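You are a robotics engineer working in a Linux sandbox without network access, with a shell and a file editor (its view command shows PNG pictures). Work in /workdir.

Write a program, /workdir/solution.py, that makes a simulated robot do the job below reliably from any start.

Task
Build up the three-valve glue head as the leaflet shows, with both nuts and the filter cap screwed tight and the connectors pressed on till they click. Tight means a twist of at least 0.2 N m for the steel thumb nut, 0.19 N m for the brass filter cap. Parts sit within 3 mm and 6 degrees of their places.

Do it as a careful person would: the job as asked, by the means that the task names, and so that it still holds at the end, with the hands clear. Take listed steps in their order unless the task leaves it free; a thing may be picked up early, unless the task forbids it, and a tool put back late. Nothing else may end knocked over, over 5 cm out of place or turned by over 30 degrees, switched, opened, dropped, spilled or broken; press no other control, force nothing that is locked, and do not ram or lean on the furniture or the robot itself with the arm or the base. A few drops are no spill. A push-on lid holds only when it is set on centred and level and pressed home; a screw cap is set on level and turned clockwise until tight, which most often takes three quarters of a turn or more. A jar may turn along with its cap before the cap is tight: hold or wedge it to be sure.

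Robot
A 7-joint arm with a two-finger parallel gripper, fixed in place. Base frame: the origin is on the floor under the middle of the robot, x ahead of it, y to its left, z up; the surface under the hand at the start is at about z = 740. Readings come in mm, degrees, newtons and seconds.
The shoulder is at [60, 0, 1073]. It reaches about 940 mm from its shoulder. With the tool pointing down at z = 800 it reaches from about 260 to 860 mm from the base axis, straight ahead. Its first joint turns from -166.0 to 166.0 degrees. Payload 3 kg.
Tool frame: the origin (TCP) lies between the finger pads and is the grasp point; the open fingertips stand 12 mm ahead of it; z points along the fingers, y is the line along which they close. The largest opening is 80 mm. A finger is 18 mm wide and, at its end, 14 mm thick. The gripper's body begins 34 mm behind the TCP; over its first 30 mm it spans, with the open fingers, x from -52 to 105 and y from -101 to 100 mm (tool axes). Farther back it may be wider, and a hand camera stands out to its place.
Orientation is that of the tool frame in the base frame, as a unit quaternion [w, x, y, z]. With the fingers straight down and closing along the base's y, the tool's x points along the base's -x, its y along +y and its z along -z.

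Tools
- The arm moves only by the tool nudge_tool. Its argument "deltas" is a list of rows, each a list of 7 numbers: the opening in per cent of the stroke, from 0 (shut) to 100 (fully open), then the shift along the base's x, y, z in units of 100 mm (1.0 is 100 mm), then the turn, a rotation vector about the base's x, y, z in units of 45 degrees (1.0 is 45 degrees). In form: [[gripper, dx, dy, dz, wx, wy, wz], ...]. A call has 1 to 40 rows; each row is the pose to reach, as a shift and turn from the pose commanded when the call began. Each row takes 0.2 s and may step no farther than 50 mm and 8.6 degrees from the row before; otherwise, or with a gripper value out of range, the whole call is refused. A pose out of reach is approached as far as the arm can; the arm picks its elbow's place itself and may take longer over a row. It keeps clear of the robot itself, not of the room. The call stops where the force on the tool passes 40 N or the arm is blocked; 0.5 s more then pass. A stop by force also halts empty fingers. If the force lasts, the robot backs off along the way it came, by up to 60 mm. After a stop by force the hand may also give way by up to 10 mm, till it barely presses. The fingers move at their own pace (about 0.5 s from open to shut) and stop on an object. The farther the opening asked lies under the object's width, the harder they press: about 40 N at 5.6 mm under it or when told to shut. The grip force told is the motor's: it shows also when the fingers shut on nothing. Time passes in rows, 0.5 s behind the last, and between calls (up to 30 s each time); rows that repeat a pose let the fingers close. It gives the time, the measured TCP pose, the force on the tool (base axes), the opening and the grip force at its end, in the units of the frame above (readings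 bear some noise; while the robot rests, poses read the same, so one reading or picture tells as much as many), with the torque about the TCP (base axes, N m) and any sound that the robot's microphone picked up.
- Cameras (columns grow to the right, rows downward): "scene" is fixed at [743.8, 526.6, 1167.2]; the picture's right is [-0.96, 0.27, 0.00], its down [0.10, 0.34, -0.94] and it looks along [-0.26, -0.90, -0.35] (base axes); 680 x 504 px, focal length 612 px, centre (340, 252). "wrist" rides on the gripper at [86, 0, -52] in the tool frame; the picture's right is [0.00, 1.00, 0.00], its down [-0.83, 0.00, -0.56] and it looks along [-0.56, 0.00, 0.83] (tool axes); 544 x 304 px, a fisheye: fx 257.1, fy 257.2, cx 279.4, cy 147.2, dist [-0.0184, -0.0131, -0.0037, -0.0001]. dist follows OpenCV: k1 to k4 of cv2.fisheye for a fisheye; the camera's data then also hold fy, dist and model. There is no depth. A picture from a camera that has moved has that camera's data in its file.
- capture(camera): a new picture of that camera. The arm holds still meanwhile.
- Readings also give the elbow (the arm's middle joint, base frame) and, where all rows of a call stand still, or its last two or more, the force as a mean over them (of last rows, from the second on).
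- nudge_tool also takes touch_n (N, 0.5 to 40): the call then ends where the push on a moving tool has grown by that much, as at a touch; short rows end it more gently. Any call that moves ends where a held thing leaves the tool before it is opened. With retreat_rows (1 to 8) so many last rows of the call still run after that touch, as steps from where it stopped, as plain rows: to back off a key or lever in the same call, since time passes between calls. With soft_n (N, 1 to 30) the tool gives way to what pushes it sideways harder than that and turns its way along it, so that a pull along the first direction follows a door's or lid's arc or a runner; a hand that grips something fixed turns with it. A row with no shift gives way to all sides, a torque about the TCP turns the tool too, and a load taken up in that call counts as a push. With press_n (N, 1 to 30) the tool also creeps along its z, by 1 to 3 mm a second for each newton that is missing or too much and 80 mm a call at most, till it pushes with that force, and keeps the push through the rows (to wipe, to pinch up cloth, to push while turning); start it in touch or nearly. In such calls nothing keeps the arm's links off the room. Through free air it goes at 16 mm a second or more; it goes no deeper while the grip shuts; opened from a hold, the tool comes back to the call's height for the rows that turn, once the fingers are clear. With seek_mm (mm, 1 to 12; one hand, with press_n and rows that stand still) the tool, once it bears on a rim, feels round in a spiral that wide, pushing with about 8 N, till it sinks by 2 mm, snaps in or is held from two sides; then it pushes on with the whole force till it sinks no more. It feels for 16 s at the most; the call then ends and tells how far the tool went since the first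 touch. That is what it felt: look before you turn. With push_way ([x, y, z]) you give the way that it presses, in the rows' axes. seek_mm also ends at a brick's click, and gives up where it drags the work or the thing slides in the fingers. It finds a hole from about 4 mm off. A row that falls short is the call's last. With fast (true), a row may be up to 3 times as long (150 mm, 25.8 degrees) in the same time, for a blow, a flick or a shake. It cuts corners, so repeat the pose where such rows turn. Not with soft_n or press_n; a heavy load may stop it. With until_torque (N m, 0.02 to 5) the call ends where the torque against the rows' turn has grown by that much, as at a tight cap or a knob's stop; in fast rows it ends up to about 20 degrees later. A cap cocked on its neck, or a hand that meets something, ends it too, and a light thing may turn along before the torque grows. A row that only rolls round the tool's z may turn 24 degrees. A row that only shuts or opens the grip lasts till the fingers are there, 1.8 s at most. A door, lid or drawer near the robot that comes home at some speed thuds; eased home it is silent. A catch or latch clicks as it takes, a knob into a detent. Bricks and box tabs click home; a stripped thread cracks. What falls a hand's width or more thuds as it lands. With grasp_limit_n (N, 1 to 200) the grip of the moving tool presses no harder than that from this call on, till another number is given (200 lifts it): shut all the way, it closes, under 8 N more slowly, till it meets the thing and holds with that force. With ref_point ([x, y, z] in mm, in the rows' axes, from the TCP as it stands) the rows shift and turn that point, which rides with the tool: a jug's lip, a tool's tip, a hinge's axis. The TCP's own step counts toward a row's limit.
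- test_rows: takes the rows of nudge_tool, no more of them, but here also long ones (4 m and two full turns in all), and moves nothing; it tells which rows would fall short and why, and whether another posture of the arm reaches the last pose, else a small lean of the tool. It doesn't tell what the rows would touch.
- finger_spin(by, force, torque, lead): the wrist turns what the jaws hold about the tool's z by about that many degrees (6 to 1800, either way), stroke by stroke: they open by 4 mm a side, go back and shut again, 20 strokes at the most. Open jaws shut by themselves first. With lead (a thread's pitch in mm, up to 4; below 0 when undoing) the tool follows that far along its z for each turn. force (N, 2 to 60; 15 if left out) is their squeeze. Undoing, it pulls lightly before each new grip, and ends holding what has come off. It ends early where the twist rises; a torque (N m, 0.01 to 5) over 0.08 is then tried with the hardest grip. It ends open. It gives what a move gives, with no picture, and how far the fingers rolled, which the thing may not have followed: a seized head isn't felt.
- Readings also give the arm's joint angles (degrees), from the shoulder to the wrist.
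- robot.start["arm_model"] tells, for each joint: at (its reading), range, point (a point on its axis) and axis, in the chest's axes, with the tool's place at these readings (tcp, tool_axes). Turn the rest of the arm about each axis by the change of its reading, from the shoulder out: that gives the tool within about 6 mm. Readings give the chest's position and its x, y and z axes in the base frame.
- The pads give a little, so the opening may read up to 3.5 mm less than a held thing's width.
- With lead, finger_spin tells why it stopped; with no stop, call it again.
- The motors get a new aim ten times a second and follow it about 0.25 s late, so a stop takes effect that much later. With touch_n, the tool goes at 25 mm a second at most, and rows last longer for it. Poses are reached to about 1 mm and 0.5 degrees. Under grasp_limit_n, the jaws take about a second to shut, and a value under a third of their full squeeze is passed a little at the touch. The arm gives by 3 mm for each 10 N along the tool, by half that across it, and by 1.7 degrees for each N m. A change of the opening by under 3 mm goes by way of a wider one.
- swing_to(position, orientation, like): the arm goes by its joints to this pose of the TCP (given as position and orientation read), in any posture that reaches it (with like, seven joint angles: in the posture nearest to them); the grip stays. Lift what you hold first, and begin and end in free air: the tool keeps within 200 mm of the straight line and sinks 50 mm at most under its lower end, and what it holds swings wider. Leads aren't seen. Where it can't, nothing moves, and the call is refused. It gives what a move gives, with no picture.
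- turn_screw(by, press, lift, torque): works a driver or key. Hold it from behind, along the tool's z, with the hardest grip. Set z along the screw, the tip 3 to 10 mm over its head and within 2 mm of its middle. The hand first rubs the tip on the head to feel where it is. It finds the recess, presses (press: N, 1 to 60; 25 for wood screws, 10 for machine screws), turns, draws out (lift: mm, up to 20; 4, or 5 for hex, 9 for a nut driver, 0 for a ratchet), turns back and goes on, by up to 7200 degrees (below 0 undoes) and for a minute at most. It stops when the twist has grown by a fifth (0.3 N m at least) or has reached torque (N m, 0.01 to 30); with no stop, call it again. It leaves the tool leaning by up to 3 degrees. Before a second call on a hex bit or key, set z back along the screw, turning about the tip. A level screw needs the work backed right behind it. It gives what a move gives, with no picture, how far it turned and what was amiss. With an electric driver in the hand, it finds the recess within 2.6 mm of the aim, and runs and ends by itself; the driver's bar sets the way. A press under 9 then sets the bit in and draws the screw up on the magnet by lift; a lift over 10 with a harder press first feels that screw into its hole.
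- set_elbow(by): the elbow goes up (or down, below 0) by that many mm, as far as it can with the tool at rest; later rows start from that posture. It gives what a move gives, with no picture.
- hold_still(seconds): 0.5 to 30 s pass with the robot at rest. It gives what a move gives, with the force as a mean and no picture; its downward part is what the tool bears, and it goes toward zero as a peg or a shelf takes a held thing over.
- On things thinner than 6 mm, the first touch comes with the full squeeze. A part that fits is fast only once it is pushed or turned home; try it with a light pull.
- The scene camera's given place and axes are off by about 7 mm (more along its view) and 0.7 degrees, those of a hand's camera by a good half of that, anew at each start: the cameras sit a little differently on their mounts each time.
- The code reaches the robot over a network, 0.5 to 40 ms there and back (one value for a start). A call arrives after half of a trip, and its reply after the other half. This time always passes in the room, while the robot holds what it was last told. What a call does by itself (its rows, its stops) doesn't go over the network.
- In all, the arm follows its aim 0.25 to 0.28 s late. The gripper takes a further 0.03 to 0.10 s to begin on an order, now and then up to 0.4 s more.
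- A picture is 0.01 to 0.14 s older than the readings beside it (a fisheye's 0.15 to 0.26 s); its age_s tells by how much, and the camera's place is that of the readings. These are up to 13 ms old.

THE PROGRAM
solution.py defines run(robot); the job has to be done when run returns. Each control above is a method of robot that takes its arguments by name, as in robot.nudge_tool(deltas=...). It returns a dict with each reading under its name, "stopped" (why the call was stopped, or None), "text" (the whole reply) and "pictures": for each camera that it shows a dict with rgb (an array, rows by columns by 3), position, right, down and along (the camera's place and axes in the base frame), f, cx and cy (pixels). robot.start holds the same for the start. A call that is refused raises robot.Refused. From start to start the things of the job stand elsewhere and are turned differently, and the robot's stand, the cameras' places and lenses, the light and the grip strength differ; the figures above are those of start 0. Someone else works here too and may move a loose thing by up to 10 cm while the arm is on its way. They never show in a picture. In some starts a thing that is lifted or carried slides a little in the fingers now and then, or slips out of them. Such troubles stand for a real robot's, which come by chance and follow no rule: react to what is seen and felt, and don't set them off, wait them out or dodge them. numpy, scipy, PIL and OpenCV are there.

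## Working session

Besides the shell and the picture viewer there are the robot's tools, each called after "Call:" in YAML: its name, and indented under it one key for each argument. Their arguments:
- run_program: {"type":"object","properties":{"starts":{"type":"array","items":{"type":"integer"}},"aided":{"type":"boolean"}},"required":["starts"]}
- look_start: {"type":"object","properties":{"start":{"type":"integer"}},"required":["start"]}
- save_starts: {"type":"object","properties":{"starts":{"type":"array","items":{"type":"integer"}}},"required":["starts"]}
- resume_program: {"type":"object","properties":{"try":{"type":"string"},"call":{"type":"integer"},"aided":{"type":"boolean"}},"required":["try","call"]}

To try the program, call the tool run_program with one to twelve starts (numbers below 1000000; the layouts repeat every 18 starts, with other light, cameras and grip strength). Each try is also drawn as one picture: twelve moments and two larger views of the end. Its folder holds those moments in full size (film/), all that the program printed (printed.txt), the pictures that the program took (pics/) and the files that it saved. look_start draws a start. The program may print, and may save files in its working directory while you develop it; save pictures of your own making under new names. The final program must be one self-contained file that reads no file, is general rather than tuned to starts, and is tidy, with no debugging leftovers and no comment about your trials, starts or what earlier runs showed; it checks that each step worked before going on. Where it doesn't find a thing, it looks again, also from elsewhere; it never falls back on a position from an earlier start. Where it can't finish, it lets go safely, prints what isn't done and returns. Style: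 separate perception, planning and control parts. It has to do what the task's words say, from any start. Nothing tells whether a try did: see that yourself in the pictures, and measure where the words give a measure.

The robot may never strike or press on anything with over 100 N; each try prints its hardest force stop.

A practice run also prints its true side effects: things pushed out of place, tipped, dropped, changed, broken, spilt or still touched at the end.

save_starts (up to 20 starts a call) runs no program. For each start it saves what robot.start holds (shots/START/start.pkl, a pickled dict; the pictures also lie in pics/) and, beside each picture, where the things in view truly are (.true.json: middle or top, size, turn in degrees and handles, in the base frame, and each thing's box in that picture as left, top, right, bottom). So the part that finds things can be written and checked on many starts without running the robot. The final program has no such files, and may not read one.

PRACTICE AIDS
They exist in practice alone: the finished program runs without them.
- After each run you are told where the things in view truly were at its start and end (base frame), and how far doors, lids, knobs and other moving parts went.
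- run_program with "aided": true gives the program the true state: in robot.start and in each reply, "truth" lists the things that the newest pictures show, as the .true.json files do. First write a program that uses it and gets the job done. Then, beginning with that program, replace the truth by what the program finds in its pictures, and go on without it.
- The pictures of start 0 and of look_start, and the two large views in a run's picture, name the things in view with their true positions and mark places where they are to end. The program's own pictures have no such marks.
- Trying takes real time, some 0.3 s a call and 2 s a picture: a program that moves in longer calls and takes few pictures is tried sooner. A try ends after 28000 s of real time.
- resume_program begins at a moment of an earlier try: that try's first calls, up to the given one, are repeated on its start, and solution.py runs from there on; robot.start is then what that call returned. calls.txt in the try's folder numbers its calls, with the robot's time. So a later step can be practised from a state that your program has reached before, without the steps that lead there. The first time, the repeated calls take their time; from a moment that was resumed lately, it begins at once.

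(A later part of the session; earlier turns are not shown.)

```bash
cd /workdir/dev; cat p7_job.py
```

```text
# ----------------------------------------------------------------------------------------------
# The job: looking round
# ----------------------------------------------------------------------------------------------


class Lookout:
    """Takes the hand camera to where it sees what is sought, and keeps what is known of the bench."""
    SWEEP = [(x, -150) for x in (330, 110, -110, -330)] + [(x, 120) for x in (-330, -110, 110, 330)]

    def __init__(self, arm):
        self.arm, self.bench = arm, None

    def view(self, room, target, span, rolls=(0, -180, -90, 90), pitches=(25, 12, 0)):
        """A list of one view of the target, from the handiest of these stances; empty if none can be taken."""
        now, points, options = stance_of(self.arm.pose)[5], hand_points(round(self.arm.opening)), []
        for (i, roll), (j, pitch) in itertools.product(enumerate(rolls), enumerate(pitches)):
            pose = outlook(self.arm.camera, target, span, roll, pitch)
            if np.isfinite(strain(pose)) and room.safe_height(pose, points) <= pose[2, 3]:
                options.append((strain(pose) + 10 * j + 40 * (i > 1) + abs(roll - now) / 6, pose))
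        for _, pose in sorted(options, key=lambda option: option[0]):
            legs = route(self.arm.pose, pose, room, points)
            if legs:
                self.arm.follow(legs)
                return [self.arm.look()]
        return []

    def overview(self, ahead):
        """Finds the manifold and the leaflet from high up, first in the direction given and then to its sides."""
        empty, views = Room(shift(z=TABLE), np.zeros((2, 2)), []), []
        for aside in (0, 35, -35):
            for pitch in (22, -12):
                pose = turn(Z, ahead + aside) @ shift(450, 0, TABLE + 370) @ turn(Y, pitch) @ DOWN
                self.arm.follow(route(self.arm.pose, pose, empty, hand_points(10)))
                views.append(self.arm.look())
            manifold = find_manifold(views)
            leaflet = manifold and find_leaflet(views, manifold)
            if leaflet:
                self.bench = Bench(manifold, leaflet, views)
                return views
        raise Trouble('the manifold with its leaflet was not found')

    def sweep(self):
        room, frame = self.bench.room(), self.bench.manifold.pose
        return [view for x, y in self.SWEEP for view in self.view(room, apply(frame, (x, y, 0)), 300)]

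    def survey(self, scene):
        """Finds the manifold, learns from it how the camera sits, and then finds the parts."""
        self.arm.opening = 10
        ahead = bench_bearing(scene)
        high = self.overview(bearing(self.arm.pose[:3, 3]) if ahead is None else ahead)
        bench, wide, close = self.bench, self.sweep(), []
        for span in (210, 240):
            room, deck = bench.room(), apply(bench.manifold.pose, (32, 0, DECK))
            for roll in (-180, -125, -70, -15, 40, 90):
                close += self.view(room, deck, span, (roll,), (0, 10, -10, 20))
            if align_camera(close, wide, bench.manifold) > 0.5:
                break
        else:
            raise Trouble('the pictures of the manifold do not agree')
        fit(bench.leaflet, high + wide, 20 * ON_LEVEL, [bench.manifold], off=8)
        bench.chart(high + wide)
        bench.search(wide + close, (bench.manifold.pose, 540, 340))
        bench.chart(high + wide + close)

    def look_for(self, kind, near):
        """Seeks the missing parts of a kind, however they lie: round a point, and then all over the bench."""
        bench, views = self.bench, []
        self.arm.opening = 10
        if near is not None:
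            room, spot = bench.room(), np.r_[near[:2], TABLE]
            for rolls in ((0, -30, 30), (-100, -120, -75), (-180, -160, 90)):
                views += self.view(room, spot, 260, rolls)
            bench.review(views)
            bench.search(views, (shift(*spot), 170, 170), tumbled=True)
        if bench.missing(kind):
            views += self.sweep()
            bench.review(views)
            bench.search(views, (bench.manifold.pose, 540, 340), tumbled=True)


# ----------------------------------------------------------------------------------------------
# The job: fitting the parts
# ----------------------------------------------------------------------------------------------


class Handler:
    """Takes a part, carries it and lets it go. held: the body in the fingers; hold: the tool's pose in its frame."""
    HOVER = 50.0

    def __init__(self, arm, bench):
        self.arm, self.bench = arm, bench
        self.held, self.hold, self.origin, self.last_seen = None, None, None, None

    def travel(self, goal, opening):
        points = hand_points(round(opening))
        if self.held:
            points = np.vstack([points, apply(inverse(self.hold), self.held.shape.corners)])
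        legs = route(self.arm.pose, goal, self.bench.room(), points)
        if not legs:
            raise Trouble('there is no free way for the hand')
        self.arm.follow(legs)

    def approach(self, goal):
        """Goes down to a pose, feeling for what may be in the way. True if it got there."""
        arm, over = self.arm, shift(z=5) @ goal
        rows = paced([arm.pose, shift(z=30) @ goal, over], 10) + [over]
        if arm.send(rows, touch_n=8) and arm.move(goal, 3, rest=1, touch_n=8):
            arm.settle(goal, 0.6)
        else:
            arm.unload()
        return arm.pose[2, 3] < goal[2, 3] + 2.5

    def lose_sight(self, body, why):
        self.bench.loose.remove(body)
        self.last_seen = body.middle
        raise Trouble(why)

    def take(self, transfer):
        """Looks at the part from over it, and grips it where it then is."""
        arm, body, grasp = self.arm, transfer.body, transfer.take
        self.travel(shift(z=self.HOVER) @ grasp.pose, grasp.opening)
        arm.open(grasp.opening)
        before = body.pose
        if not self.bench.confirm(body, [arm.look()]):
            self.lose_sight(body, 'it is no longer where it was')
        grasp.pose = body.pose @ inverse(before) @ grasp.pose
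        if not self.approach(grasp.pose):
            self.lose_sight(body, 'the fingers met something on their way down')
        arm.squeeze(PARTS[body.kind].squeeze)
        if not -3.5 < arm.width - transfer.grip.width < 1.5:
            width = arm.width
            arm.open(grasp.opening)
            self.lose_sight(body, f'the fingers closed to {width:.1f} mm')
        hold = inverse(body.pose) @ arm.pose
        self.hold = hold @ shift(y=(inverse(hold) @ transfer.grip.frame)[1, 3])
        self.held, self.origin, arm.loaded = body, grasp, True
        self.bench.loose.remove(body)

    def in_hand(self):
        return Body(self.held.kind, self.arm.pose @ inverse(self.hold))

    def check_hold(self, view):
        """Finds from the view how the part lies in the fingers, in which it may have slid."""
        body = self.in_hand()
        seen, share = refit(body, [view], self.bench.bodies, [shift(z=-sag) @ body.pose for sag in (0, 4, 8)],
                            (1, 0.5, 3, 0.1, 3, 0.1), self.arm.pose)
        slide = twist_of(inverse(self.arm.pose) @ seen.pose @ self.hold) * (1, 0, 1, 0, 1, 0)
        if share > 0.4 and (np.hypot(slide[0], slide[2]) > 1.5 or abs(slide[4]) > 2.5):
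            self.hold = self.hold @ inverse(nudged(np.eye(4), slide))

    def set_down(self, grasp):
        """Puts the part on the table; how it then lies has to be seen."""
        self.travel(shift(z=30) @ grasp.pose, grasp.opening)
        self.approach(grasp.pose)
        self.let_go(grasp.opening)

    def let_go(self, opening):
        self.arm.unload()
        self.arm.open(opening)
        self.held, self.last_seen = None, self.arm.pose[:3, 3]
        self.arm.rise(self.HOVER, rest=1)


class Screwing:
    """Turns a threaded part on its seat, stroke by stroke. goal: the tool's pose on it once it is home."""
    LIGHT_GRIP, HARD_GRIP = 20.0, 200.0
    RUN_DOWN_TORQUE, TIGHTENING_TORQUE, PROOF_TORQUE = 0.14, 0.36, 0.22

    def __init__(self, arm, room, goal, opening):
        self.arm, self.goal, self.opening = arm, goal, opening
        self.low, self.high = free_sweep(room, goal, hand_points(opening))

    def stance(self, height, roll):
        return pose_of(np.r_[self.goal[:3, 3] + height * Z, 0, 0, roll])

    def roll(self, angle, pace, lead=0.0, **options):
        """Turns the hand clockwise, following a thread. Gives the angle that it turned and whether it was stopped."""
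        start = self.arm.pose
        angles = np.linspace(0, angle, int(abs(angle) / pace) + 2)[1:]
        free = self.arm.send([start @ shift(z=lead * a / 360) @ turn(Z, a) for a in angles], **options)
        return stance_of(self.arm.pose)[5] - stance_of(start)[5], not free

    def regrip(self, height, roll, force):
        self.arm.unload()
        self.arm.open(self.opening)
        self.roll(roll - stance_of(self.arm.pose)[5], 22)
        self.arm.settle(self.stance(height, roll), 0.6)
        self.arm.squeeze(force)
        self.arm.unload()

    def run_down(self, height):
        """Spins the gripped part, which stands so high over its seat, till the twist rises."""
        allowance = 360 * (1.6 * height / THREAD_LEAD + 1.5)
        while allowance > 0:
            angle, met = self.roll(max(5, self.high - stance_of(self.arm.pose)[5]), 20, THREAD_LEAD,
                                   until_torque=self.RUN_DOWN_TORQUE)
            height, allowance = max(0, height - THREAD_LEAD * angle / 360), allowance - max(angle, 30)
            if met:
                return
            self.regrip(height, self.low, self.LIGHT_GRIP)

    def back_off(self, height):
        """Undoes a part that binds before it is home by a stroke, and grips it anew."""
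        self.regrip(height, self.high, self.HARD_GRIP)
        self.roll(self.low - self.high, 12, THREAD_LEAD, until_torque=self.TIGHTENING_TORQUE)
        self.regrip(height, self.low, self.LIGHT_GRIP)
        self.arm.unload(keep=5)

    def meets(self, torque, span, pace):
        """Whether the part, turned with the hardest grip, resists with the torque within the span."""
        self.regrip(0, self.low, self.HARD_GRIP)
        return self.roll(min(span, self.high - self.low), pace, until_torque=torque)[1]

    def tighten(self):
        """Turns till the twist is well over what is asked, or the pads slip. True if the part then bears that twist."""
        for _ in range(3):
            firm = 0
            for _ in range(3):
                firm += self.meets(self.TIGHTENING_TORQUE, 80, 8)
                if firm == 2:
                    return True
            if self.meets(self.PROOF_TORQUE, 40, 3):
                return True
        return False


class Builder:
    """Takes one part after the other to its seat, and makes sure of each before it goes on."""
    ATTEMPTS = 10

    def __init__(self, arm, lookout):
        self.arm, self.lookout, self.bench = arm, lookout, lookout.bench
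        self.handler = Handler(arm, self.bench)
        self.done = set()

    def build(self):
        for kind, part in PARTS.items():
            for index in range(len(part.seats)):
                self.install(kind, index)

    def install(self, kind, index):
        for _ in range(self.ATTEMPTS):
            if (kind, index) in self.done:
                return
            try:
                self.attempt(kind, index)
            except Trouble as trouble:
                print(f'{PARTS[kind].name} {index + 1}: {trouble}')
                self.recover(trouble)
        if (kind, index) not in self.done:
            raise Trouble(f'{PARTS[kind].name} {index + 1} could not be fitted')

    def recover(self, trouble):
        """Gets the hand free after a trouble; a part that it still holds stays in it."""
        arm, handler = self.arm, self.handler
        if isinstance(trouble, Slip):
            handler.held, handler.last_seen, arm.loaded = None, arm.pose[:3, 3], False
        if not handler.held:
            if arm.opening == 0:
                arm.open(arm.width + SNUG)
            arm.rise(25, touch_n=15)

    def attempt(self, kind, index):
        """One step toward having the seat filled: a part is fitted, or else laid where it can be taken better."""
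        handler = self.handler
        if handler.held:
            handler.set_down(handler.origin)
        if self.bench.missing(kind):
            self.lookout.look_for(kind, handler.last_seen)
        transfer = self.choose(kind, index)
        handler.take(transfer)
        if transfer.seats:
            self.seat(transfer, index)
            self.done.add((kind, index))
        else:
            handler.set_down(transfer.leave)

    def choose(self, kind, index):
        """The best transfer for any loose part of the kind."""
        plans = [Planner(self.bench, body, self.bench.seat(kind, index)).plan() for body in self.bench.of_kind(kind)]
        if not any(plans):
            raise Trouble('no such part is in sight that the hand can get at')
        return min(filter(None, plans), key=lambda plan: plan.cost + 200 * (not plan.seats))

    def seat(self, transfer, index):
        """Puts the held part on its seat, makes it fast, lets go and looks at it."""
        arm, handler, kind = self.arm, self.handler, transfer.body.kind
        part, opening = PARTS[kind], transfer.leave.opening
        spin = min(fanned(kind), key=lambda s: np.linalg.norm(
            gap(self.bench.seat(kind, index) @ s @ handler.hold, transfer.leave.pose)[1]))
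        for _ in range(3):
            handler.travel(shift(z=part.mouth + 15) @ self.bench.seat(kind, index) @ spin @ handler.hold, opening)
            view = arm.look()
            handler.check_hold(view)
            if kind == 'connector':
                self.locate_coil(index, view)
            goal = self.bench.seat(kind, index) @ spin @ handler.hold
            if self.insert(kind, goal):
                break
            arm.unload()
            arm.move(shift(z=part.mouth + 15) @ goal, 5)
        else:
            raise Trouble('it does not go onto its seat')
        if part.thread:
            self.screw(kind, index, Screwing(arm, self.bench.room(), goal, opening))
        else:
            handler.let_go(opening)
            self.accept(index, self.inspect(kind, index))

    def locate_coil(self, index, view):
        coil = self.bench.fitted['coil', index]
        others = [*self.bench.besides(coil), self.handler.in_hand()]
        seen, share = refit(coil, [view], others, [coil.pose], (0.5, 0.5, 0.2, 0.2, 0.2, 2), coil.pose)
        if share > 0.4:
            coil.pose = seen.pose

    def insert(self, kind, goal):
        """Lowers the part onto its seat, feeling round for the way in if it catches. True if it went home."""
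        arm, part = self.arm, PARTS[kind]
        over = shift(z=part.mouth + 2.5) @ goal
        arm.move(over, 5, rest=1, touch_n=8)
        arm.settle(over)
        if kind == 'connector':
            arm.move(goal, 2, touch_n=3)
            arm.send([arm.pose] * 2, press_n=30, seek_mm=3)
            return 'snap' in arm.heard
        home = goal[2, 3] + part.thread + 2.4
        arm.move(shift(z=part.thread - 3) @ goal, 4, rest=2, touch_n=8)
        if arm.pose[2, 3] > home:
            arm.send([arm.pose] * 2, press_n=10, seek_mm=4, push_way=[0, 0, -1])
        return arm.pose[2, 3] < home

    def screw(self, kind, index, screwing):
        """Runs the held part down its thread, looks that it is home, and tightens it."""
        arm, handler, seat = self.arm, self.handler, self.bench.seat(kind, index)
        height = PARTS[kind].thread
        handler.held, arm.loaded = None, False
        arm.unload(keep=4)
        for _ in range(4):
            screwing.run_down(height)
            handler.let_go(screwing.opening)
            body = self.inspect(kind, index)
            height = body.place[2] - seat[2, 3]
            if height > PARTS[kind].thread - 0.5:
                break
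            handler.approach(screwing.stance(max(0, height), stance_of(arm.pose)[5]))
            if height < 1.5:
                tight = screwing.tighten()
                handler.let_go(screwing.opening)
                if not tight:
                    print(f'{PARTS[kind].name} {index + 1}: the pads slip before it is proved tight')
                break
            screwing.back_off(height)
        self.accept(index, body)

    def inspect(self, kind, index):
        """The part as it is seen at its seat."""
        seat = self.bench.seat(kind, index)
        body, share = refit(Body(kind, seat), [self.arm.look()], self.bench.bodies,
                            [shift(z=up) @ seat for up in (0, 4, 8, 12)], (0.5, 0.5, 3, 1.5, 1.5, 4), seat)
        if share < 0.35:
            raise Trouble('it is not to be seen on its seat')
        return body

    def accept(self, index, body):
        """Counts the body as fitted if it sits as it should, and else as loose again."""
        seat = self.bench.seat(body.kind, index)
        error = twist_of(inverse(seat) @ body.pose)
        twisted = body.kind in PERIODS and abs(error[5]) > 2.5
        if twisted or np.linalg.norm(error[:3]) > 2.2 or np.linalg.norm(error[3:5]) > 4.5:
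            self.bench.loose.append(body)
            raise Trouble('it does not sit right')
        self.bench.fitted[body.kind, index] = Body(body.kind, seat @ turn(Z, error[5] * (body.kind == 'coil')))


def run(robot):
    arm = Arm(robot)
    lookout = Lookout(arm)
    lookout.survey(View(robot.start['pictures']['scene']))
    Builder(arm, lookout).build()
    arm.rise(80)
```

```bash
cd /workdir/dev; cat d_run.py vw.py d_head.py; ls /workdir /workdir/runs /workdir/runs/023_start24
```

```text
# development wrapper: logs, saved views, checkpoints
exec(open('/workdir/dev/d_head.py').read())
import inspect,traceback
T0=time.time();LOG=open('log.txt','w',buffering=1);STATE={'calls':0,'views':0,'bench':None}
def log(*a): print('[%4d %4.0fs]'%(STATE['calls'],time.time()-T0),*a,file=LOG)
def local(p):
    b=STATE['bench'];return p if b is None else apply(inverse(b.manifold.pose),p)
def callers(): return '<'.join(f.function for f in inspect.stack(0)[2:9] if f.function not in ('send','wrapped','call','run','install','build','attempt','<module>','main','_run_code','_run_module_code','run_path','_run_module_as_main','<listcomp>'))
class Proxy:
    def __init__(s,robot): s.r=robot;s.start=robot.start;s.Refused=robot.Refused
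    def __getattr__(s,name):
        def call(**kw):
            STATE['calls']+=1
            r=getattr(s.r,name)(**kw);STATE['truth']=r.get('truth');STATE['reply']=r
            if name in('nudge_tool','hold_still','swing_to','finger_spin'):
                extra=' / '.join(l for l in r['text'].split('\n') if not l.startswith(('t:','position','orientation','wrist_force','torque','width','finger_force','joint','elbow','chest','truth','mean force','stops so far')))
                log('   %-28s n%-2d p%s q7 %.0f F%s Tz %.2f w %.1f g %.0f t %.0f'%(callers()[:28],len(kw.get('deltas',())),np.round(local(r['position']),1),r['joint angles'][6],np.round(r.get('mean force',r['wrist_force']),0),r['torque'][2],r['width'],r['finger_force'],r['t']),{k:v for k,v in kw.items() if k!='deltas'} or '',extra.replace('the force on the tool','force').replace('; the commanded pose is now the measured one','').replace('; the commanded pose now lies on the row\'s line, as far along as the tool got','')[:170])
            return r
        return call
def _look(self):
    r=self.robot.capture(camera='wrist');pic=r['pictures']['wrist'];STATE['views']+=1;name='v%03d'%STATE['views']
    pickle.dump(dict(pic=dict(pic),p=self.pose[:3,3],R=self.pose[:3,:3],width=self.width,truth=r.get('truth'),who=callers(),mount=(self.mount.correction,self.mount.zoom),
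        bodies=[(b.kind,b.pose) for b in STATE['bench'].bodies] if STATE['bench'] else None,held=(STATE['builder'].handler.held.kind,STATE['builder'].handler.hold) if STATE.get('builder') and STATE['builder'].handler.held else None),open(name+'.pkl','wb'))
    log('  view',name,callers());return View(pic,self.mount,self.pose,self.width)
Arm.look=_look
def spy(owner,name,after):
    old=owner[name] if isinstance(owner,dict) else getattr(owner,name)
    def wrapped(*a,**k):
        r=old(*a,**k);after(r,*a,**k);return r
    owner.__setitem__(name,wrapped) if isinstance(owner,dict) else setattr(owner,name,wrapped)
NAMES=dict(filter='screen')
def true_of(body):
    T=[t for t in STATE.get('truth') or [] if NAMES.get(body.kind,body.kind) in t['name']]
    if not T: return ''
    t=min(T,key=lambda t:np.linalg.norm(t['centre']-body.middle));return 'truth-seen %s tilt %s dyaw %.0f'%(np.round(t['centre']-body.middle,1),t['tilt'],wrap(t['yaw']-yaw_of(body.pose),PERIODS.get(body.kind,1e-6)))
spy(globals(),'refit',lambda r,body,*a,**k:log('  refit',callers()[:24],body.kind,'share %.2f'%r[1],np.round(twist_of(inverse(body.pose)@r[0].pose),1),true_of(r[0])))
spy(Evidence,'likeness',lambda r,s,b:log('  likeness %.2f'%r) if 'confirm' in callers() else None)
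spy(Bench,'candidates',lambda r,s,kind,*a:log('  candidates',kind,[('%.2f'%m,np.round(local(b.middle)),round(tilt_of(b.pose))) for m,b in r[:4]]))
spy(Bench,'__init__',lambda r,s,*a:STATE.update(bench=s))
spy(Builder,'__init__',lambda r,s,*a:STATE.update(builder=s))
def show(t):
    f=lambda g:'roll %4.0f lean %2.0f op %d c %3.0f'%(stance_of(g.pose)[5],angle_between(g.pose[:3,2],-Z),g.opening,g.cost)
    return '%s at %s tilt %.0f: '%(t.body.kind,np.round(local(t.body.middle)),tilt_of(t.body.pose))+f(t.take)+' -> '+f(t.leave)+(' seat' if t.seats else ' TABLE')
spy(Builder,'choose',lambda r,*a:log('PLAN',show(r)))
def checkpoint(builder,name):
    b=builder.bench;P=lambda x:(x.kind,x.pose)
    pickle.dump(dict(man=b.manifold.pose,leaf=b.leaflet.pose,loose=[P(x) for x in b.loose],fitted={k:x.pose for k,x in b.fitted.items()},ground=np.float16(b.ground),top=b.top,
        mount=(builder.arm.mount.correction,builder.arm.mount.zoom),camera=builder.arm.camera,opening=builder.arm.opening,done=builder.done,last_seen=builder.handler.last_seen),open('cp%d.pkl'%STATE['calls'],'wb'))
    log('CHECKPOINT',name)
_attempt=Builder.attempt
def attempt(self,kind,index):
    checkpoint(self,'%s %d'%(kind,index))
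    try: return _attempt(self,kind,index)
    except Trouble as e: log('TROUBLE',kind,index,e);raise
Builder.attempt=attempt
def restore(robot,path):
    r=pickle.load(open(path,'rb'));arm=Arm.__new__(Arm);arm.robot=robot;arm.reading=robot.start;arm.loaded=False;arm.mount=Mount()
    arm.mount.correction,arm.mount.zoom=r['mount'];arm.camera=r['camera'];arm.opening=r['opening']
    if 'position' not in robot.start: arm.reading=robot.hold_still(seconds=0.5)
    b=Bench.__new__(Bench);b.manifold=Body('manifold',r['man']);b.leaflet=Body('leaflet',r['leaf']);b.loose=[Body(k,p) for k,p in r['loose']]
    b.fitted={k:Body(k[0],p) for k,p in r['fitted'].items()};b.ground=np.float64(r['ground']);b.top=r['top'];STATE['bench']=b
    STATE['calls']+=int(path.split('cp')[-1][:-4])
    look=Lookout(arm);look.bench=b;builder=Builder(arm,look);builder.done=r['done'];builder.handler.last_seen=r['last_seen'];return builder
_run=run
def run(robot):
    try: _run(Proxy(robot))
    except Exception: log(traceback.format_exc());raise
    finally: log('END')
exec(open('/workdir/dev/d_head.py').read())
def lv(run,n):
    f='/workdir/runs/%s/v%03d.pkl'%(run,n);r=pickle.load(open(f,'rb'));m=Mount();m.correction,m.zoom=r['mount'];v=mkview(f,m)
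    v.bodies=[Body(k,p) for k,p in r['bodies'] or []];v.held=r['held'] and Body(r['held'][0],v.tool@inverse(r['held'][1]));v.who=r['who'];return v
if __name__=='__main__':
    ims=[];sc=float(os.environ.get('SC',2));h=int(os.environ.get('H',90))
    for n in sys.argv[2:]:
        v=lv(sys.argv[1],int(n));B=[v.held] if v.held else v.bodies[:1]+v.bodies[2:]
        if os.environ.get('RAW'): B=[]
        im=overlay(v,B,sc,(v.held.middle if v.held else apply(v.tool,(0,0,50)),h) if h else None,v.bodies+B).copy()
        cv2.putText(im,n+' '+v.who[:14],(3,14),0,.5,(0,255,255),1);ims.append(im)
    grid(ims,int(os.environ.get('C',4)))
def lcp(run,call):
    r=pickle.load(open('/workdir/runs/%s/cp%d.pkl'%(run,call),'rb'))
    b=Bench.__new__(Bench);b.manifold=Body('manifold',r['man']);b.leaflet=Body('leaflet',r['leaf']);b.loose=[Body(k,p) for k,p in r['loose']]
    b.fitted={k:Body(k[0],p) for k,p in r['fitted'].items()};b.ground=np.float64(r['ground']);b.top=r['top'];b.mount=r['mount'];return b
def lvs(run,ns,b):
    V=[lv(run,n) for n in ns]
    for v in V: v.mount.correction,v.mount.zoom=b.mount
    return V
def picture(bench,f=.4):
    im=np.uint8(np.clip(np.sqrt(bench.room().heights)*13,0,255));im=cv2.cvtColor(im,cv2.COLOR_GRAY2BGR)
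    im[...,1]=np.maximum(im[...,1],60*cv2.resize(np.uint8(bench.top),Room.SIZE[::-1],interpolation=0))
    return cv2.resize(np.ascontiguousarray(im.transpose(1,0,2)[::-1]),None,fx=f,fy=f,interpolation=cv2.INTER_AREA)
import pickle,glob,json,time,sys,os
for _f in ('p1_core','p2_kit','p3_view','p3b_find','p4_bench','p5_plan','p5b_grasp','p6_arm','p7_job'):
    if os.path.exists('/workdir/dev/%s.py'%_f): exec(compile(open('/workdir/dev/%s.py'%_f).read(),'/workdir/dev/%s.py'%_f,'exec'))
np.set_printoptions(precision=2,suppress=True,linewidth=200)
ZOOM_DOUBT=0.01; WOBBLE=[.15,.15,.15,.04,.04,.04]
def mkview(f,mount=None):
    r=pickle.load(open(f,'rb'));T=shift(*r['p']);T[:3,:3]=r['R']
    v=View(r['pic'],mount,T,r['width']);v.name=f;v.truth=r.get('truth');return v
def overlay(view,bodies,sc=2,crop=None,others=None):
    im=cv2.resize(view.image.astype(np.uint8)[:,:,::-1],None,fx=sc,fy=sc,interpolation=cv2.INTER_CUBIC)
    for b in bodies:
        pts=match_edges(view,b,bodies if others is None else others,2)[0]
        if len(pts):
            for u in view.project(pts): cv2.circle(im,tuple(np.round(((u+.5)*sc-.5)*4).astype(int)),3 if sc>1.5 else 2,(0,0,255) if b.kind!='bar' else (0,255,255),-1,cv2.LINE_AA,2)
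    if crop is not None:
        u=view.project(crop[0]);h=crop[1]
        im=cv2.copyMakeBorder(im,*[int(h*sc)]*4,cv2.BORDER_CONSTANT)
        x,y=np.round(np.clip(u,0,view.image.shape[1::-1])*sc).astype(int);im=im[y:y+2*int(h*sc),x:x+2*int(h*sc)]
    return im
def grid(ims,cols,out='/workdir/view/m.png'):
    h=max(i.shape[0] for i in ims); w=max(i.shape[1] for i in ims)
    m=np.zeros(((len(ims)+cols-1)//cols*h,cols*w,3),np.uint8)
    for k,i in enumerate(ims): m[k//cols*h:k//cols*h+i.shape[0],k%cols*w:k%cols*w+i.shape[1]]=i
    cv2.imwrite(out,m)
/workdir:
dev
pics
runs
shots
solution.py
start0
view

/workdir/runs:
002_start1
003_start0
004_start0
005_start0
006_start0
007_start0
008_start0
009_start0
010_start0
011_start0
012_start0
013_start0
014_start0
015_start0
016_start0
017_start18
017_start19
017_start20
017_start21
017_start22
017_start23
018_start0
019_start24
019_start25
019_start26
019_start27
020_start25
021_start25
022_start25
023_start0
023_start24
023_start26

/workdir/runs/023_start24:
calls.txt
cp108.pkl
cp124.pkl
cp140.pkl
cp154.pkl
cp169.pkl
cp186.pkl
cp200.pkl
cp214.pkl
cp229.pkl
cp245.pkl
cp33.pkl
cp342.pkl
cp447.pkl
cp487.pkl
cp49.pkl
cp523.pkl
cp527.pkl
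cp585.pkl
cp63.pkl
cp651.pkl
cp690.pkl
cp747.pkl
cp79.pkl
cp813.pkl
cp876.pkl
cp94.pkl
film
film.png
log.txt
pics
printed.txt
solution.py
v001.pkl
v002.pkl
v003.pkl
v004.pkl
v005.pkl
v006.pkl
v007.pkl
v008.pkl
v009.pkl
v010.pkl
v011.pkl
v012.pkl
v013.pkl
v014.pkl
v015.pkl
v016.pkl
v017.pkl
v018.pkl
v019.pkl
v020.pkl
v021.pkl
v022.pkl
v023.pkl
v024.pkl
v025.pkl
v026.pkl
v027.pkl
v028.pkl
v029.pkl
v030.pkl
v031.pkl
v032.pkl
v033.pkl
v034.pkl
v035.pkl
v036.pkl
v037.pkl
v038.pkl
v039.pkl
v040.pkl
v041.pkl
v042.pkl
v043.pkl
v044.pkl
v045.pkl
v046.pkl
v047.pkl
v048.pkl
v049.pkl
v050.pkl
v051.pkl
v052.pkl
v053.pkl
v054.pkl
v055.pkl
v056.pkl
v057.pkl
v058.pkl
v059.pkl
v060.pkl
v061.pkl
v062.pkl
v063.pkl
v064.pkl
v065.pkl
v066.pkl
v067.pkl
v068.pkl
v069.pkl
v070.pkl
v071.pkl
v072.pkl
v073.pkl
v074.pkl
v075.pkl
v076.pkl
v077.pkl
v078.pkl
v079.pkl
v080.pkl
v081.pkl
v082.pkl
v083.pkl
v084.pkl
v085.pkl
v086.pkl
v087.pkl
v088.pkl
v089.pkl
v090.pkl
v091.pkl
v092.pkl
v093.pkl
v094.pkl
v095.pkl
v096.pkl
v097.pkl
v098.pkl
v099.pkl
v100.pkl
v101.pkl
v102.pkl
v103.pkl
v104.pkl
v105.pkl
v106.pkl
v107.pkl
v108.pkl
v109.pkl
v110.pkl
v111.pkl
v112.pkl
v113.pkl
v114.pkl
v115.pkl
v116.pkl
v117.pkl
v118.pkl
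v119.pkl
v120.pkl
v121.pkl
v122.pkl
v123.pkl
v124.pkl
v125.pkl
v126.pkl
v127.pkl
v128.pkl
v129.pkl
v130.pkl
v131.pkl
v132.pkl
v133.pkl
v134.pkl
v135.pkl
v136.pkl
v137.pkl
v138.pkl
v139.pkl
v140.pkl
v141.pkl
v142.pkl
v143.pkl
v144.pkl
v145.pkl
v146.pkl
v147.pkl
v148.pkl
v149.pkl
v150.pkl
v151.pkl
v152.pkl
v153.pkl
v154.pkl
v155.pkl
v156.pkl
v157.pkl
v158.pkl
v159.pkl
v160.pkl
v161.pkl
v162.pkl
v163.pkl
v164.pkl
v165.pkl
v166.pkl
v167.pkl
v168.pkl
v169.pkl
v170.pkl
v171.pkl
v172.pkl
v173.pkl
v174.pkl
v175.pkl
v176.pkl
v177.pkl
```

View /workdir/runs/023_start24/film.png

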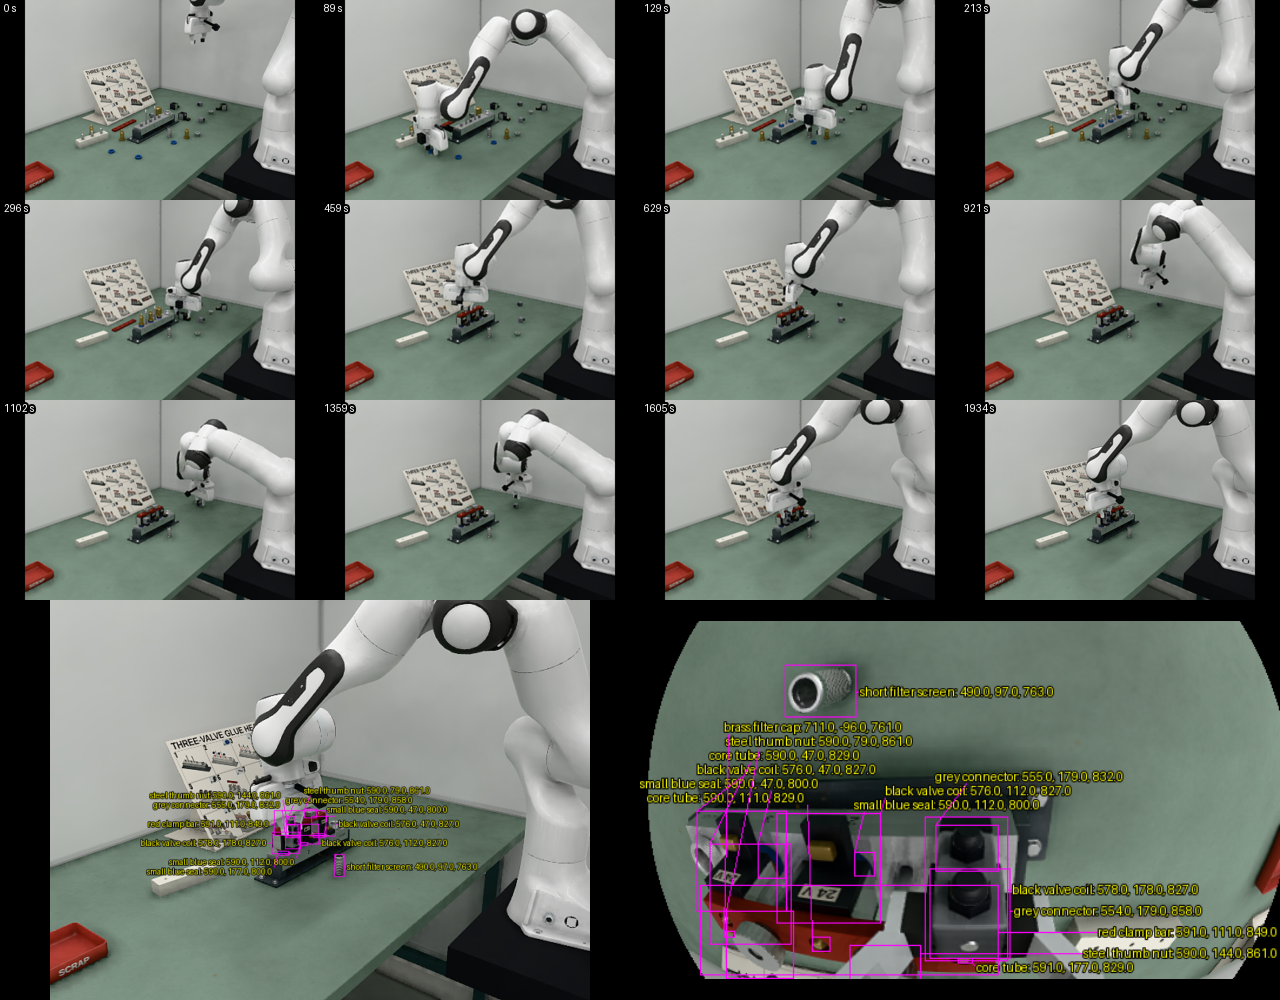

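```bash
cd /workdir/runs/023_start24; cat printed.txt | head -30; awk '/CHECKPOINT connector/{f=1} f' log.txt | head -130 | cut -c1-260
```

```text
valve coil 1: it does not sit right
connector 1: it does not go onto its seat
connector 1: it does not sit right
connector 1: it is no longer where it was
connector 1: it does not go onto its seat
connector 1: it does not go onto its seat
connector 1: the part slipped out of the fingers
connector 1: it does not go onto its seat
connector 1: it does not go onto its seat
connector 1: it does not go onto its seat
connector 1: it does not go onto its seat
Traceback (most recent call last):
  File "<string>", line 66, in run
  File "/workdir/dev/p7_job.py", line 382, in run
    Builder(arm, lookout).build()
    ~~~~~~~~~~~~~~~~~~~~~~~~~~~^^
  File "/workdir/dev/p7_job.py", line 241, in build
    self.install(kind, index)
    ~~~~~~~~~~~~^^^^^^^^^^^^^
  File "/workdir/dev/p7_job.py", line 253, in install
    raise Trouble(f'{PARTS[kind].name} {index + 1} could not be fitted')
<run_path>.Trouble: connector 1 could not be fitted
[ 447  533s] CHECKPOINT connector 0
[ 447  533s] PLAN connector at [479.   6.  12.] tilt 0: roll -101 lean  0 op 37 c   2 -> roll   20 lean  0 op 29 c   8 seat
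[ 448  535s]    follow<travel<take           n18 p[474.3   7.8  69.8] q7 -98 F[-0.  0.  0.] Tz 0.02 w 34.3 g 0 t 718  
[ 449  535s]    open<take                    n2  p[474.3   7.8  69.8] q7 -98 F[-0. -0. -0.] Tz 0.02 w 37.0 g 0 t 719  
[ 450  536s]   view v065 take
[ 450  536s]   refit confirm<take connector share 0.39 [-0.3  0.4  0.  -0.  -0.   0.1] truth-seen [-131.   216.5    0.1] tilt 0 dyaw -28
[ 450  536s]   likeness 0.78
[ 451  537s]    approach<take                n6  p[473.7   6.7  24.6] q7 -97 F[-1. -1. -1.] Tz -0.02 w 37.0 g 0 t 722 {'touch_n': 8} 
[ 452  537s]    move<approach<take           n3  p[473.7   8.4  19.8] q7 -97 F[-1. -0.  0.] Tz 0.03 w 37.0 g 0 t 723 {'touch_n': 8} 
[ 453  538s]    move<settle<approach<take    n2  p[474.2   7.6  19.9] q7 -97 F[1. 0. 0.] Tz -0.01 w 37.0 g 0 t 724  
[ 454  538s]    squeeze<take                 n2  p[474.2   7.6  19.9] q7 -97 F[ 0. -0. -0.] Tz 0.02 w 21.3 g 36 t 725 {'grasp_limit_n': 35.0} 
[ 455  544s]    follow<travel<seat           n35 p[-65.2 -31.9 123.7] q7 22 F[-1.  0.  1.] Tz 0.00 w 21.3 g 36 t 733  
[ 456  544s]   view v066 seat
[ 456  544s]   refit check_hold<seat connector share 0.51 [ 0.2  1.7  0.5  2.9 -0.  -0. ] truth-seen [ 153.9 -215.9 -103.9] tilt 0 dyaw -166
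[ 456  544s]   refit locate_coil<seat coil share 0.69 [-0.8 -0.4 -0.1  0.1 -0.   0.8] truth-seen [-0.2  0.4  0.1] tilt 0 dyaw 0
[ 457  546s]    move<insert<seat             n4  p[-65.3 -31.8 123.9] q7 23 F[-0.  0.  2.] Tz 0.01 w 21.3 g 36 t 734 {'touch_n': 8} stopped in row 2: force changed by as much as was asked
[ 458  548s]    move<settle<insert<seat      n3  p[-65.4 -32.  123. ] q7 21 F[-8. -4. 24.] Tz -0.04 w 21.3 g 36 t 735  
[ 459  550s]    move<settle<insert<seat      n3  p[-66.9 -33.3 112.1] q7 21 F[-2.  1.  2.] Tz -0.01 w 21.6 g 36 t 736  stopped in row 3: force passed its limit at 44 N (the readings are from after the stop)
[ 460  552s]    move<insert<seat             n7  p[-66.6 -33.4 112.3] q7 21 F[ 1. -0.  2.] Tz 0.02 w 21.6 g 36 t 737 {'touch_n': 3} stopped in row 1: force changed by as much as was asked
[ 461  569s]    insert<seat                  n2  p[-66.8 -40.4 103.5] q7 21 F[-2. -0. 10.] Tz -0.02 w 21.6 g 36 t 746 {'press_n': 30, 'seek_mm': 3} the tool went since the first touch: [-7.3, 0.2, -8.3] / stopped in row 2: it sank and bears again, or is held f
[ 462  571s]    move<unload<seat             n4  p[-66.9 -40.2 105.5] q7 21 F[-0.  0. -0.] Tz -0.07 w 21.6 g 36 t 748  
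[ 463  573s]    move<seat                    n4  p[-65.9 -31.8 122.2] q7 21 F[-1. -1. -1.] Tz -0.03 w 21.6 g 36 t 749  
[ 464  575s]    follow<travel<seat           n3  p[-66.3 -33.3 122.3] q7 21 F[-0.  0. -0.] Tz 0.01 w 21.6 g 36 t 750  
[ 465  576s]   view v067 seat
[ 465  576s]   refit check_hold<seat connector share 0.41 [-0.2  1.6 -0.6  4.1 -0.  -0. ] truth-seen [ 155.  -217.3 -101.8] tilt 0 dyaw -166
[ 465  576s]   refit locate_coil<seat coil share 0.75 [-0.  -0.   0.1 -0.1  0.   0. ] truth-seen [-0.2  0.3 -0. ] tilt 0 dyaw 0
[ 466  579s]    move<insert<seat             n4  p[-65.4 -31.8 114.8] q7 19 F[ 1. -0. -1.] Tz 0.02 w 21.6 g 36 t 752 {'touch_n': 8} stopped in row 4: force changed by as much as was asked
[ 467  580s]    move<settle<insert<seat      n2  p[-65.6 -31.8 114.7] q7 19 F[-0. -1.  9.] Tz -0.07 w 21.6 g 36 t 753  
[ 468  582s]    move<settle<insert<seat      n2  p[-65.8 -31.7 114.7] q7 19 F[ 0. -4. 15.] Tz -0.09 w 21.6 g 36 t 754  
[ 469  583s]    move<settle<insert<seat      n2  p[-66.9 -31.4 114.4] q7 20 F[-1. -2. 20.] Tz 0.00 w 21.6 g 36 t 755  
[ 470  585s]    move<settle<insert<seat      n2  p[-67.2 -31.3 114.2] q7 19 F[-1.  2. 26.] Tz 0.00 w 21.6 g 36 t 756  
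[ 471  587s]    move<settle<insert<seat      n2  p[-67.2 -31.3 114.3] q7 19 F[-1.  3. 33.] Tz 0.04 w 21.6 g 36 t 756  
[ 472  588s]    move<settle<insert<seat      n2  p[-67.1 -31.2 114.2] q7 19 F[-4.  5. 39.] Tz 0.11 w 21.6 g 36 t 758  
[ 473  590s]    move<insert<seat             n8  p[-67.4 -31.2 114.7] q7 19 F[-4. -0.  4.] Tz 0.01 w 21.6 g 36 t 758 {'touch_n': 3} stopped in row 2: force passed its limit at 45 N (the readings are from after the stop)
[ 474  606s]    insert<seat                  n2  p[-70.1 -40.3 103.8] q7 21 F[-1. -0. 11.] Tz 0.00 w 21.6 g 36 t 767 {'press_n': 30, 'seek_mm': 3} the tool went since the first touch: [-9.3, 2.6, -10.6] / stopped in row 2: it sank and bears again, or is held f
[ 475  609s]    move<unload<seat             n4  p[-70.  -40.4 105.8] q7 21 F[-0.  0.  0.] Tz -0.02 w 21.6 g 36 t 769  
[ 476  611s]    move<seat                    n4  p[-66.  -32.  123.7] q7 19 F[ 0.  0. -0.] Tz 0.01 w 21.6 g 36 t 770  
[ 477  613s]    follow<travel<seat           n3  p[-65.4 -33.  122.7] q7 19 F[-0.  0. -0.] Tz -0.02 w 21.6 g 36 t 771  
[ 478  614s]   view v068 seat
[ 478  614s]   refit check_hold<seat connector share 0.41 [ 0.  -1.2  1.6  0.9 -0.  -0. ] truth-seen [ 156.7 -216.3 -103.9] tilt 0 dyaw -166
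[ 478  614s]   refit locate_coil<seat coil share 0.63 [ 0.   0.3  0.1 -0.   0.  -0.1] truth-seen [-0.5  0.4 -0.1] tilt 0 dyaw 0
[ 479  616s]    move<insert<seat             n4  p[-66.3 -31.2 115.2] q7 19 F[-1. -0. -0.] Tz -0.01 w 21.6 g 36 t 773 {'touch_n': 8} stopped in row 4: force changed by as much as was asked
[ 480  618s]    move<settle<insert<seat      n2  p[-66.4 -31.  114.9] q7 19 F[-4. -1. 11.] Tz 0.02 w 21.6 g 36 t 774  
[ 481  620s]    move<settle<insert<seat      n2  p[-66.6 -31.1 114.6] q7 19 F[-9. -0. 24.] Tz -0.01 w 21.6 g 36 t 774  
[ 482  622s]    move<settle<insert<seat      n2  p[-66.7 -31.  114.6] q7 19 F[-15.   1.  34.] Tz 0.05 w 21.6 g 37 t 776  
[ 483  623s]    move<settle<insert<seat      n2  p[-67.1 -30.9 114.9] q7 19 F[-4. -1.  6.] Tz -0.03 w 21.6 g 36 t 776  stopped in row 2: force passed its limit at 47 N (the readings are from after the stop)
[ 484  625s]    move<insert<seat             n9  p[-67.1 -30.9 115. ] q7 19 F[-2.  0.  2.] Tz 0.00 w 21.6 g 36 t 777 {'touch_n': 3} stopped in row 2: force changed by as much as was asked
[ 485  637s]    insert<seat                  n2  p[-67.1 -39.4 103.9] q7 24 F[-1.  0. 14.] Tz -0.02 w 21.6 g 36 t 784 {'press_n': 30, 'seek_mm': 3} the tool went since the first touch: [-8.7, 0.1, -11.1] / stopped in row 2: force passed its limit at 40 N (the 
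[ 486  640s]    move<unload<seat             n5  p[-67.3 -39.7 106.4] q7 24 F[-0.  0. -0.] Tz 0.02 w 21.6 g 36 t 786  
[ 487  642s]    move<seat                    n4  p[-65.9 -30.1 122.8] q7 19 F[-0. -1. -0.] Tz 0.04 w 21.6 g 37 t 787  
[ 487  642s] TROUBLE connector 0 it does not go onto its seat
[ 487  642s] CHECKPOINT connector 0
[ 488  647s]    follow<travel<set_down       n33 p[473.5   7.3  49.2] q7 -97 F[-0. -0. -0.] Tz -0.03 w 21.6 g 36 t 794  
[ 489  649s]    approach<set_down            n4  p[474.5   6.4  24.7] q7 -98 F[ 1. -1. -1.] Tz -0.01 w 21.6 g 36 t 796 {'touch_n': 8} 
[ 490  649s]    move<approach<set_down       n3  p[473.6   8.   20.7] q7 -97 F[-1. -1.  1.] Tz 0.01 w 21.6 g 36 t 797 {'touch_n': 8} 
[ 491  650s]    move<settle<approach<set_dow n2  p[473.5   7.8  20.7] q7 -97 F[0. 1. 2.] Tz -0.03 w 21.6 g 36 t 798  
[ 492  651s]    unload<let_go<set_down       n3  p[473.8   7.7  20.7] q7 -97 F[1. 1. 3.] Tz 0.03 w 21.6 g 36 t 799  
[ 493  651s]    open<let_go<set_down         n2  p[473.4   7.7  19.3] q7 -97 F[-0. -0.  0.] Tz 0.00 w 37.5 g 0 t 800  
[ 494  651s]    move<rise<let_go<set_down    n5  p[473.2   7.2  69.8] q7 -97 F[ 0.  1. -1.] Tz 0.00 w 37.5 g 0 t 802  
[ 495  652s]    follow<view<look_for         n14 p[475.9  43.  174.4] q7 -27 F[-0.  0.  1.] Tz -0.08 w 8.9 g 0 t 805  
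[ 496  653s]   view v069 view<look_for
[ 497  654s]    follow<view<look_for         n11 p[440.6  22.1 174.8] q7 -72 F[-0. -0. -0.] Tz 0.01 w 8.9 g 0 t 808  
[ 498  654s]   view v070 view<look_for
[ 499  655s]    follow<view<look_for         n10 p[445.6 -13.  175.2] q7 -127 F[-0.  0.  0.] Tz 0.03 w 8.9 g 0 t 810  
[ 500  656s]   view v071 view<look_for
[ 500  656s]   refit confirm<review<look_for connector share 0.84 [ 0.9 -0.8 -0.  -0.   0.   0.8] truth-seen [0.5 1.2 0.1] tilt 0 dyaw -1
[ 500  656s]   likeness 0.77
[ 500  661s]   candidates connector [('0.84', array([467.,   9.,  12.]), 0), ('0.84', array([467.,  10.,  12.]), 180), ('0.84', array([467.,   9.,  12.]), 0), ('0.84', array([467.,  10.,  12.]), 180)]
[ 500  661s] PLAN connector at [ 263. -126.   12.] tilt 0: roll  -60 lean  0 op 37 c   3 -> roll   20 lean  0 op 29 c   6 seat
[ 501  664s]    follow<travel<take           n16 p[ 259.3 -123.2   69.9] q7 -58 F[ 0.  0. -0.] Tz 0.03 w 8.9 g 0 t 820  
[ 502  664s]    open<take                    n2  p[ 259.2 -123.1   69.9] q7 -58 F[-0. -0.  0.] Tz -0.03 w 36.7 g 0 t 821  
[ 503  665s]   view v072 take
[ 503  665s]   refit confirm<take connector share 0.47 [-1.1  0.8  0.   0.  -0.   0.7] truth-seen [ 0.6 -0.1  0.1] tilt 0 dyaw -2
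[ 503  665s]   likeness 0.81
[ 504  666s]    approach<take                n6  p[ 258.9 -122.2   24.7] q7 -57 F[ 0. -0.  0.] Tz -0.02 w 36.7 g 0 t 824 {'touch_n': 8} 
[ 505  666s]    move<approach<take           n3  p[ 259.  -122.5   20. ] q7 -57 F[-0. -1.  1.] Tz -0.01 w 36.7 g 0 t 825 {'touch_n': 8} 
[ 506  667s]    squeeze<take                 n2  p[ 259.  -122.5   20. ] q7 -57 F[0. 0. 0.] Tz 0.02 w 21.2 g 36 t 826 {'grasp_limit_n': 35.0} 
[ 507  672s]    follow<travel<seat           n25 p[-66.9 -31.6 123. ] q7 23 F[0. 0. 0.] Tz -0.01 w 21.3 g 36 t 832  
[ 508  672s]   view v073 seat
[ 508  672s]   refit check_hold<seat connector share 0.58 [ 0.1  1.6 -5.1 -0.2  0.   0. ] truth-seen [-1.1  0.4  0.2] tilt 1 dyaw 0
[ 508  672s]   refit locate_coil<seat coil share 0.67 [ 0.2 -0.2  0.1 -0.  -0.  -0.2] truth-seen [-0.3  0.6 -0.2] tilt 0 dyaw 0
[ 509  674s]    move<insert<seat             n3  p[-65.2 -33.1 116. ] q7 24 F[-0. -0. -1.] Tz -0.01 w 21.3 g 36 t 833 {'touch_n': 8} 
[ 510  675s]    move<settle<insert<seat      n2  p[-65.3 -33.1 116.1] q7 24 F[-0.  1.  0.] Tz -0.01 w 21.3 g 37 t 834  
[ 511  677s]    move<settle<insert<seat      n2  p[-66.1 -33.7 114.9] q7 24 F[ 2. -1.  0.] Tz -0.02 w 21.3 g 36 t 835  
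[ 512  678s]    move<settle<insert<seat      n2  p[-65.3 -33.  115.8] q7 24 F[ 0.  0. -1.] Tz -0.05 w 21.3 g 36 t 836  
[ 513  680s]    move<settle<insert<seat      n2  p[-65.3 -33.1 115.8] q7 23 F[-1. -2. -0.] Tz 0.01 w 21.3 g 36 t 837  
[ 514  681s]    move<settle<insert<seat      n2  p[-66.1 -33.5 115.6] q7 25 F[ 0. -0. -1.] Tz 0.02 w 21.3 g 36 t 838  
[ 515  684s]    move<insert<seat             n6  p[-66.2 -31.9 110.2] q7 24 F[ 2. -1. -1.] Tz -0.01 w 21.3 g 36 t 840 {'touch_n': 3} stopped in row 6: force changed by as much as was asked
[ 516  690s]    insert<seat                  n2  p[-65.8 -31.4 104.5] q7 23 F[ 0. -1. 11.] Tz 0.01 w 21.3 g 36 t 843 {'press_n': 30, 'seek_mm': 3} the tool went since the first touch: [0.5, -0.1, -4.1] / heard: snap / stopped in row 2: it sank and bears again,
[ 517  692s]    move<unload<let_go<seat      n4  p[-65.8 -31.4 104.5] q7 23 F[ 2.  0. -5.] Tz 0.03 w 21.3 g 37 t 844  
[ 518  695s]    move<unload<let_go<seat      n4  p[-65.7 -31.4 104.5] q7 23 F[-2.  2. -3.] Tz -0.03 w 21.3 g 36 t 846  
[ 519  697s]    move<unload<let_go<seat      n4  p[-65.7 -31.4 104.5] q7 23 F[-1. -0. -1.] Tz -0.01 w 21.3 g 36 t 847  
[ 520  698s]    open<let_go<seat             n2  p[-65.7 -31.4 104.6] q7 23 F[-0.  0. -0.] Tz 0.00 w 29.2 g 0 t 848  
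[ 521  698s]    move<rise<let_go<seat        n5  p[-65.9 -31.5 154.5] q7 22 F[-0. -0.  0.] Tz -0.02 w 29.2 g 0 t 850  
[ 522  699s]   view v074 inspect<seat
[ 522  699s]   refit inspect<seat connector share 0.67 [-0.4 -0.2  2.2  4.1  0.1  0. ] truth-seen [ 0.6  0.  -1.9] tilt 1 dyaw -1
[ 522  699s] TROUBLE connector 0 it does not sit right
[ 523  699s]    move<rise<recover            n2  p[-65.9 -31.4 180. ] q7 21 F[ 1. -1.  0.] Tz -0.02 w 29.2 g 0 t 852 {'touch_n': 15} 
[ 523  699s] CHECKPOINT connector 0
[ 523  700s] PLAN connector at [-66. -37.  94.] tilt 4: roll   20 lean  4 op 37 c   9 -> roll   20 lean  0 op 29 c   4 seat
[ 524  700s]    follow<travel<take           n3  p[-66.8 -32.1 152.1] q7 25 F[ 0.  0. -0.] Tz -0.01 w 29.2 g 0 t 853  
[ 525  700s]    open<take                    n2  p[-66.8 -32.1 152. ] q7 25 F[-0. -0.  0.] Tz -0.02 w 37.0 g 0 t 854  
[ 526  701s]   view v075 take
[ 526  701s]   refit confirm<take connector share 0.60 [ 0.2 -0.8  0.1  0.  -0.  -0.5] truth-seen [ 1.5  0.1 -1.9] tilt 1 dyaw -0
[ 526  701s]   likeness -0.00
[ 526  701s] TROUBLE connector 0 it is no longer where it was
[ 527  702s]    move<rise<recover            n2  p[-66.9 -32.8 176.3] q7 24 F[0. 0. 0.] Tz 0.03 w 37.0 g 0 t 856 {'touch_n': 15} 
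[ 527  702s] CHECKPOINT connector 0
[ 528  703s]    follow<view<look_for         n7  p[-77.4  -3.8 175.6] q7 3 F[-0.  0.  0.] Tz -0.02 w 9.7 g 0 t 858  
[ 529  703s]   view v076 view<look_for
[ 530  704s]    follow<view<look_for         n15 p[-97.4 -54.4 174.5] q7 -60 F[-0.  0. -0.] Tz -0.01 w 9.7 g 0 t 862  
[ 531  705s]   view v077 view<look_for
[ 532  706s]    follow<view<look_for         n10 p[-65.5 -73.4 174.5] q7 -110 F[0. 0. 0.] Tz -0.04 w 9.7 g 0 t 864  
[ 533  706s]   view v078 view<look_for
[ 533  706s]   refit confirm<review<look_for rack share 0.88 [-0.4 -0.4  0.  -0.  -0.  -0.2] 
[ 533  707s]   likeness 0.76
[ 533  707s]   refit confirm<review<look_for connector share 0.85 [-0.1 -0.  -0.  -0.   0.  -0.2] truth-seen [0.7 0.7 0.1] tilt 0 dyaw 0
[ 533  707s]   likeness 0.81
[ 533  707s]   refit confirm<review<look_for filter share 0.70 [ 0.2  0.4  0.   0.  -0.  -0. ] truth-seen [-0.1 -0.5 -0.1] tilt 0 dyaw -0
[ 533  707s]   likeness 0.61
[ 533  710s]   candidates connector []
[ 534  712s]    follow<view<sweep<look_for   n12 p[ 314.7 -176.7  216.1] q7 -152 F[-0. -1.  0.] Tz 0.01 w 9.7 g 0 t 871  
[ 535  713s]   view v079 view<sweep<look_for
[ 536  714s]    follow<view<sweep<look_for   n7  p[ 110.2 -183.   213.9] q7 -136 F[ 0.  1. -0.] Tz 0.01 w 9.7 g 0 t 873  
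[ 537  714s]   view v080 view<sweep<look_for
[ 538  715s]    follow<view<sweep<look_for   n7  p[ -94.5 -177.8  213.9] q7 -143 F[0. 1. 0.] Tz -0.02 w 9.7 g 0 t 875  
[ 539  716s]   view v081 view<sweep<look_for
[ 540  717s]    follow<view<sweep<look_for   n8  p[-304.8 -169.3  215.1] q7 -194 F[ 0.  0. -0.] Tz -0.02 w 9.7 g 0 t 877  
[ 541  717s]   view v082 view<sweep<look_for
[ 542  719s]    follow<view<sweep<look_for   n9  p[-311.5   92.9  215.5] q7 -196 F[1. 0. 0.] Tz 0.02 w 9.7 g 0 t 880  
```

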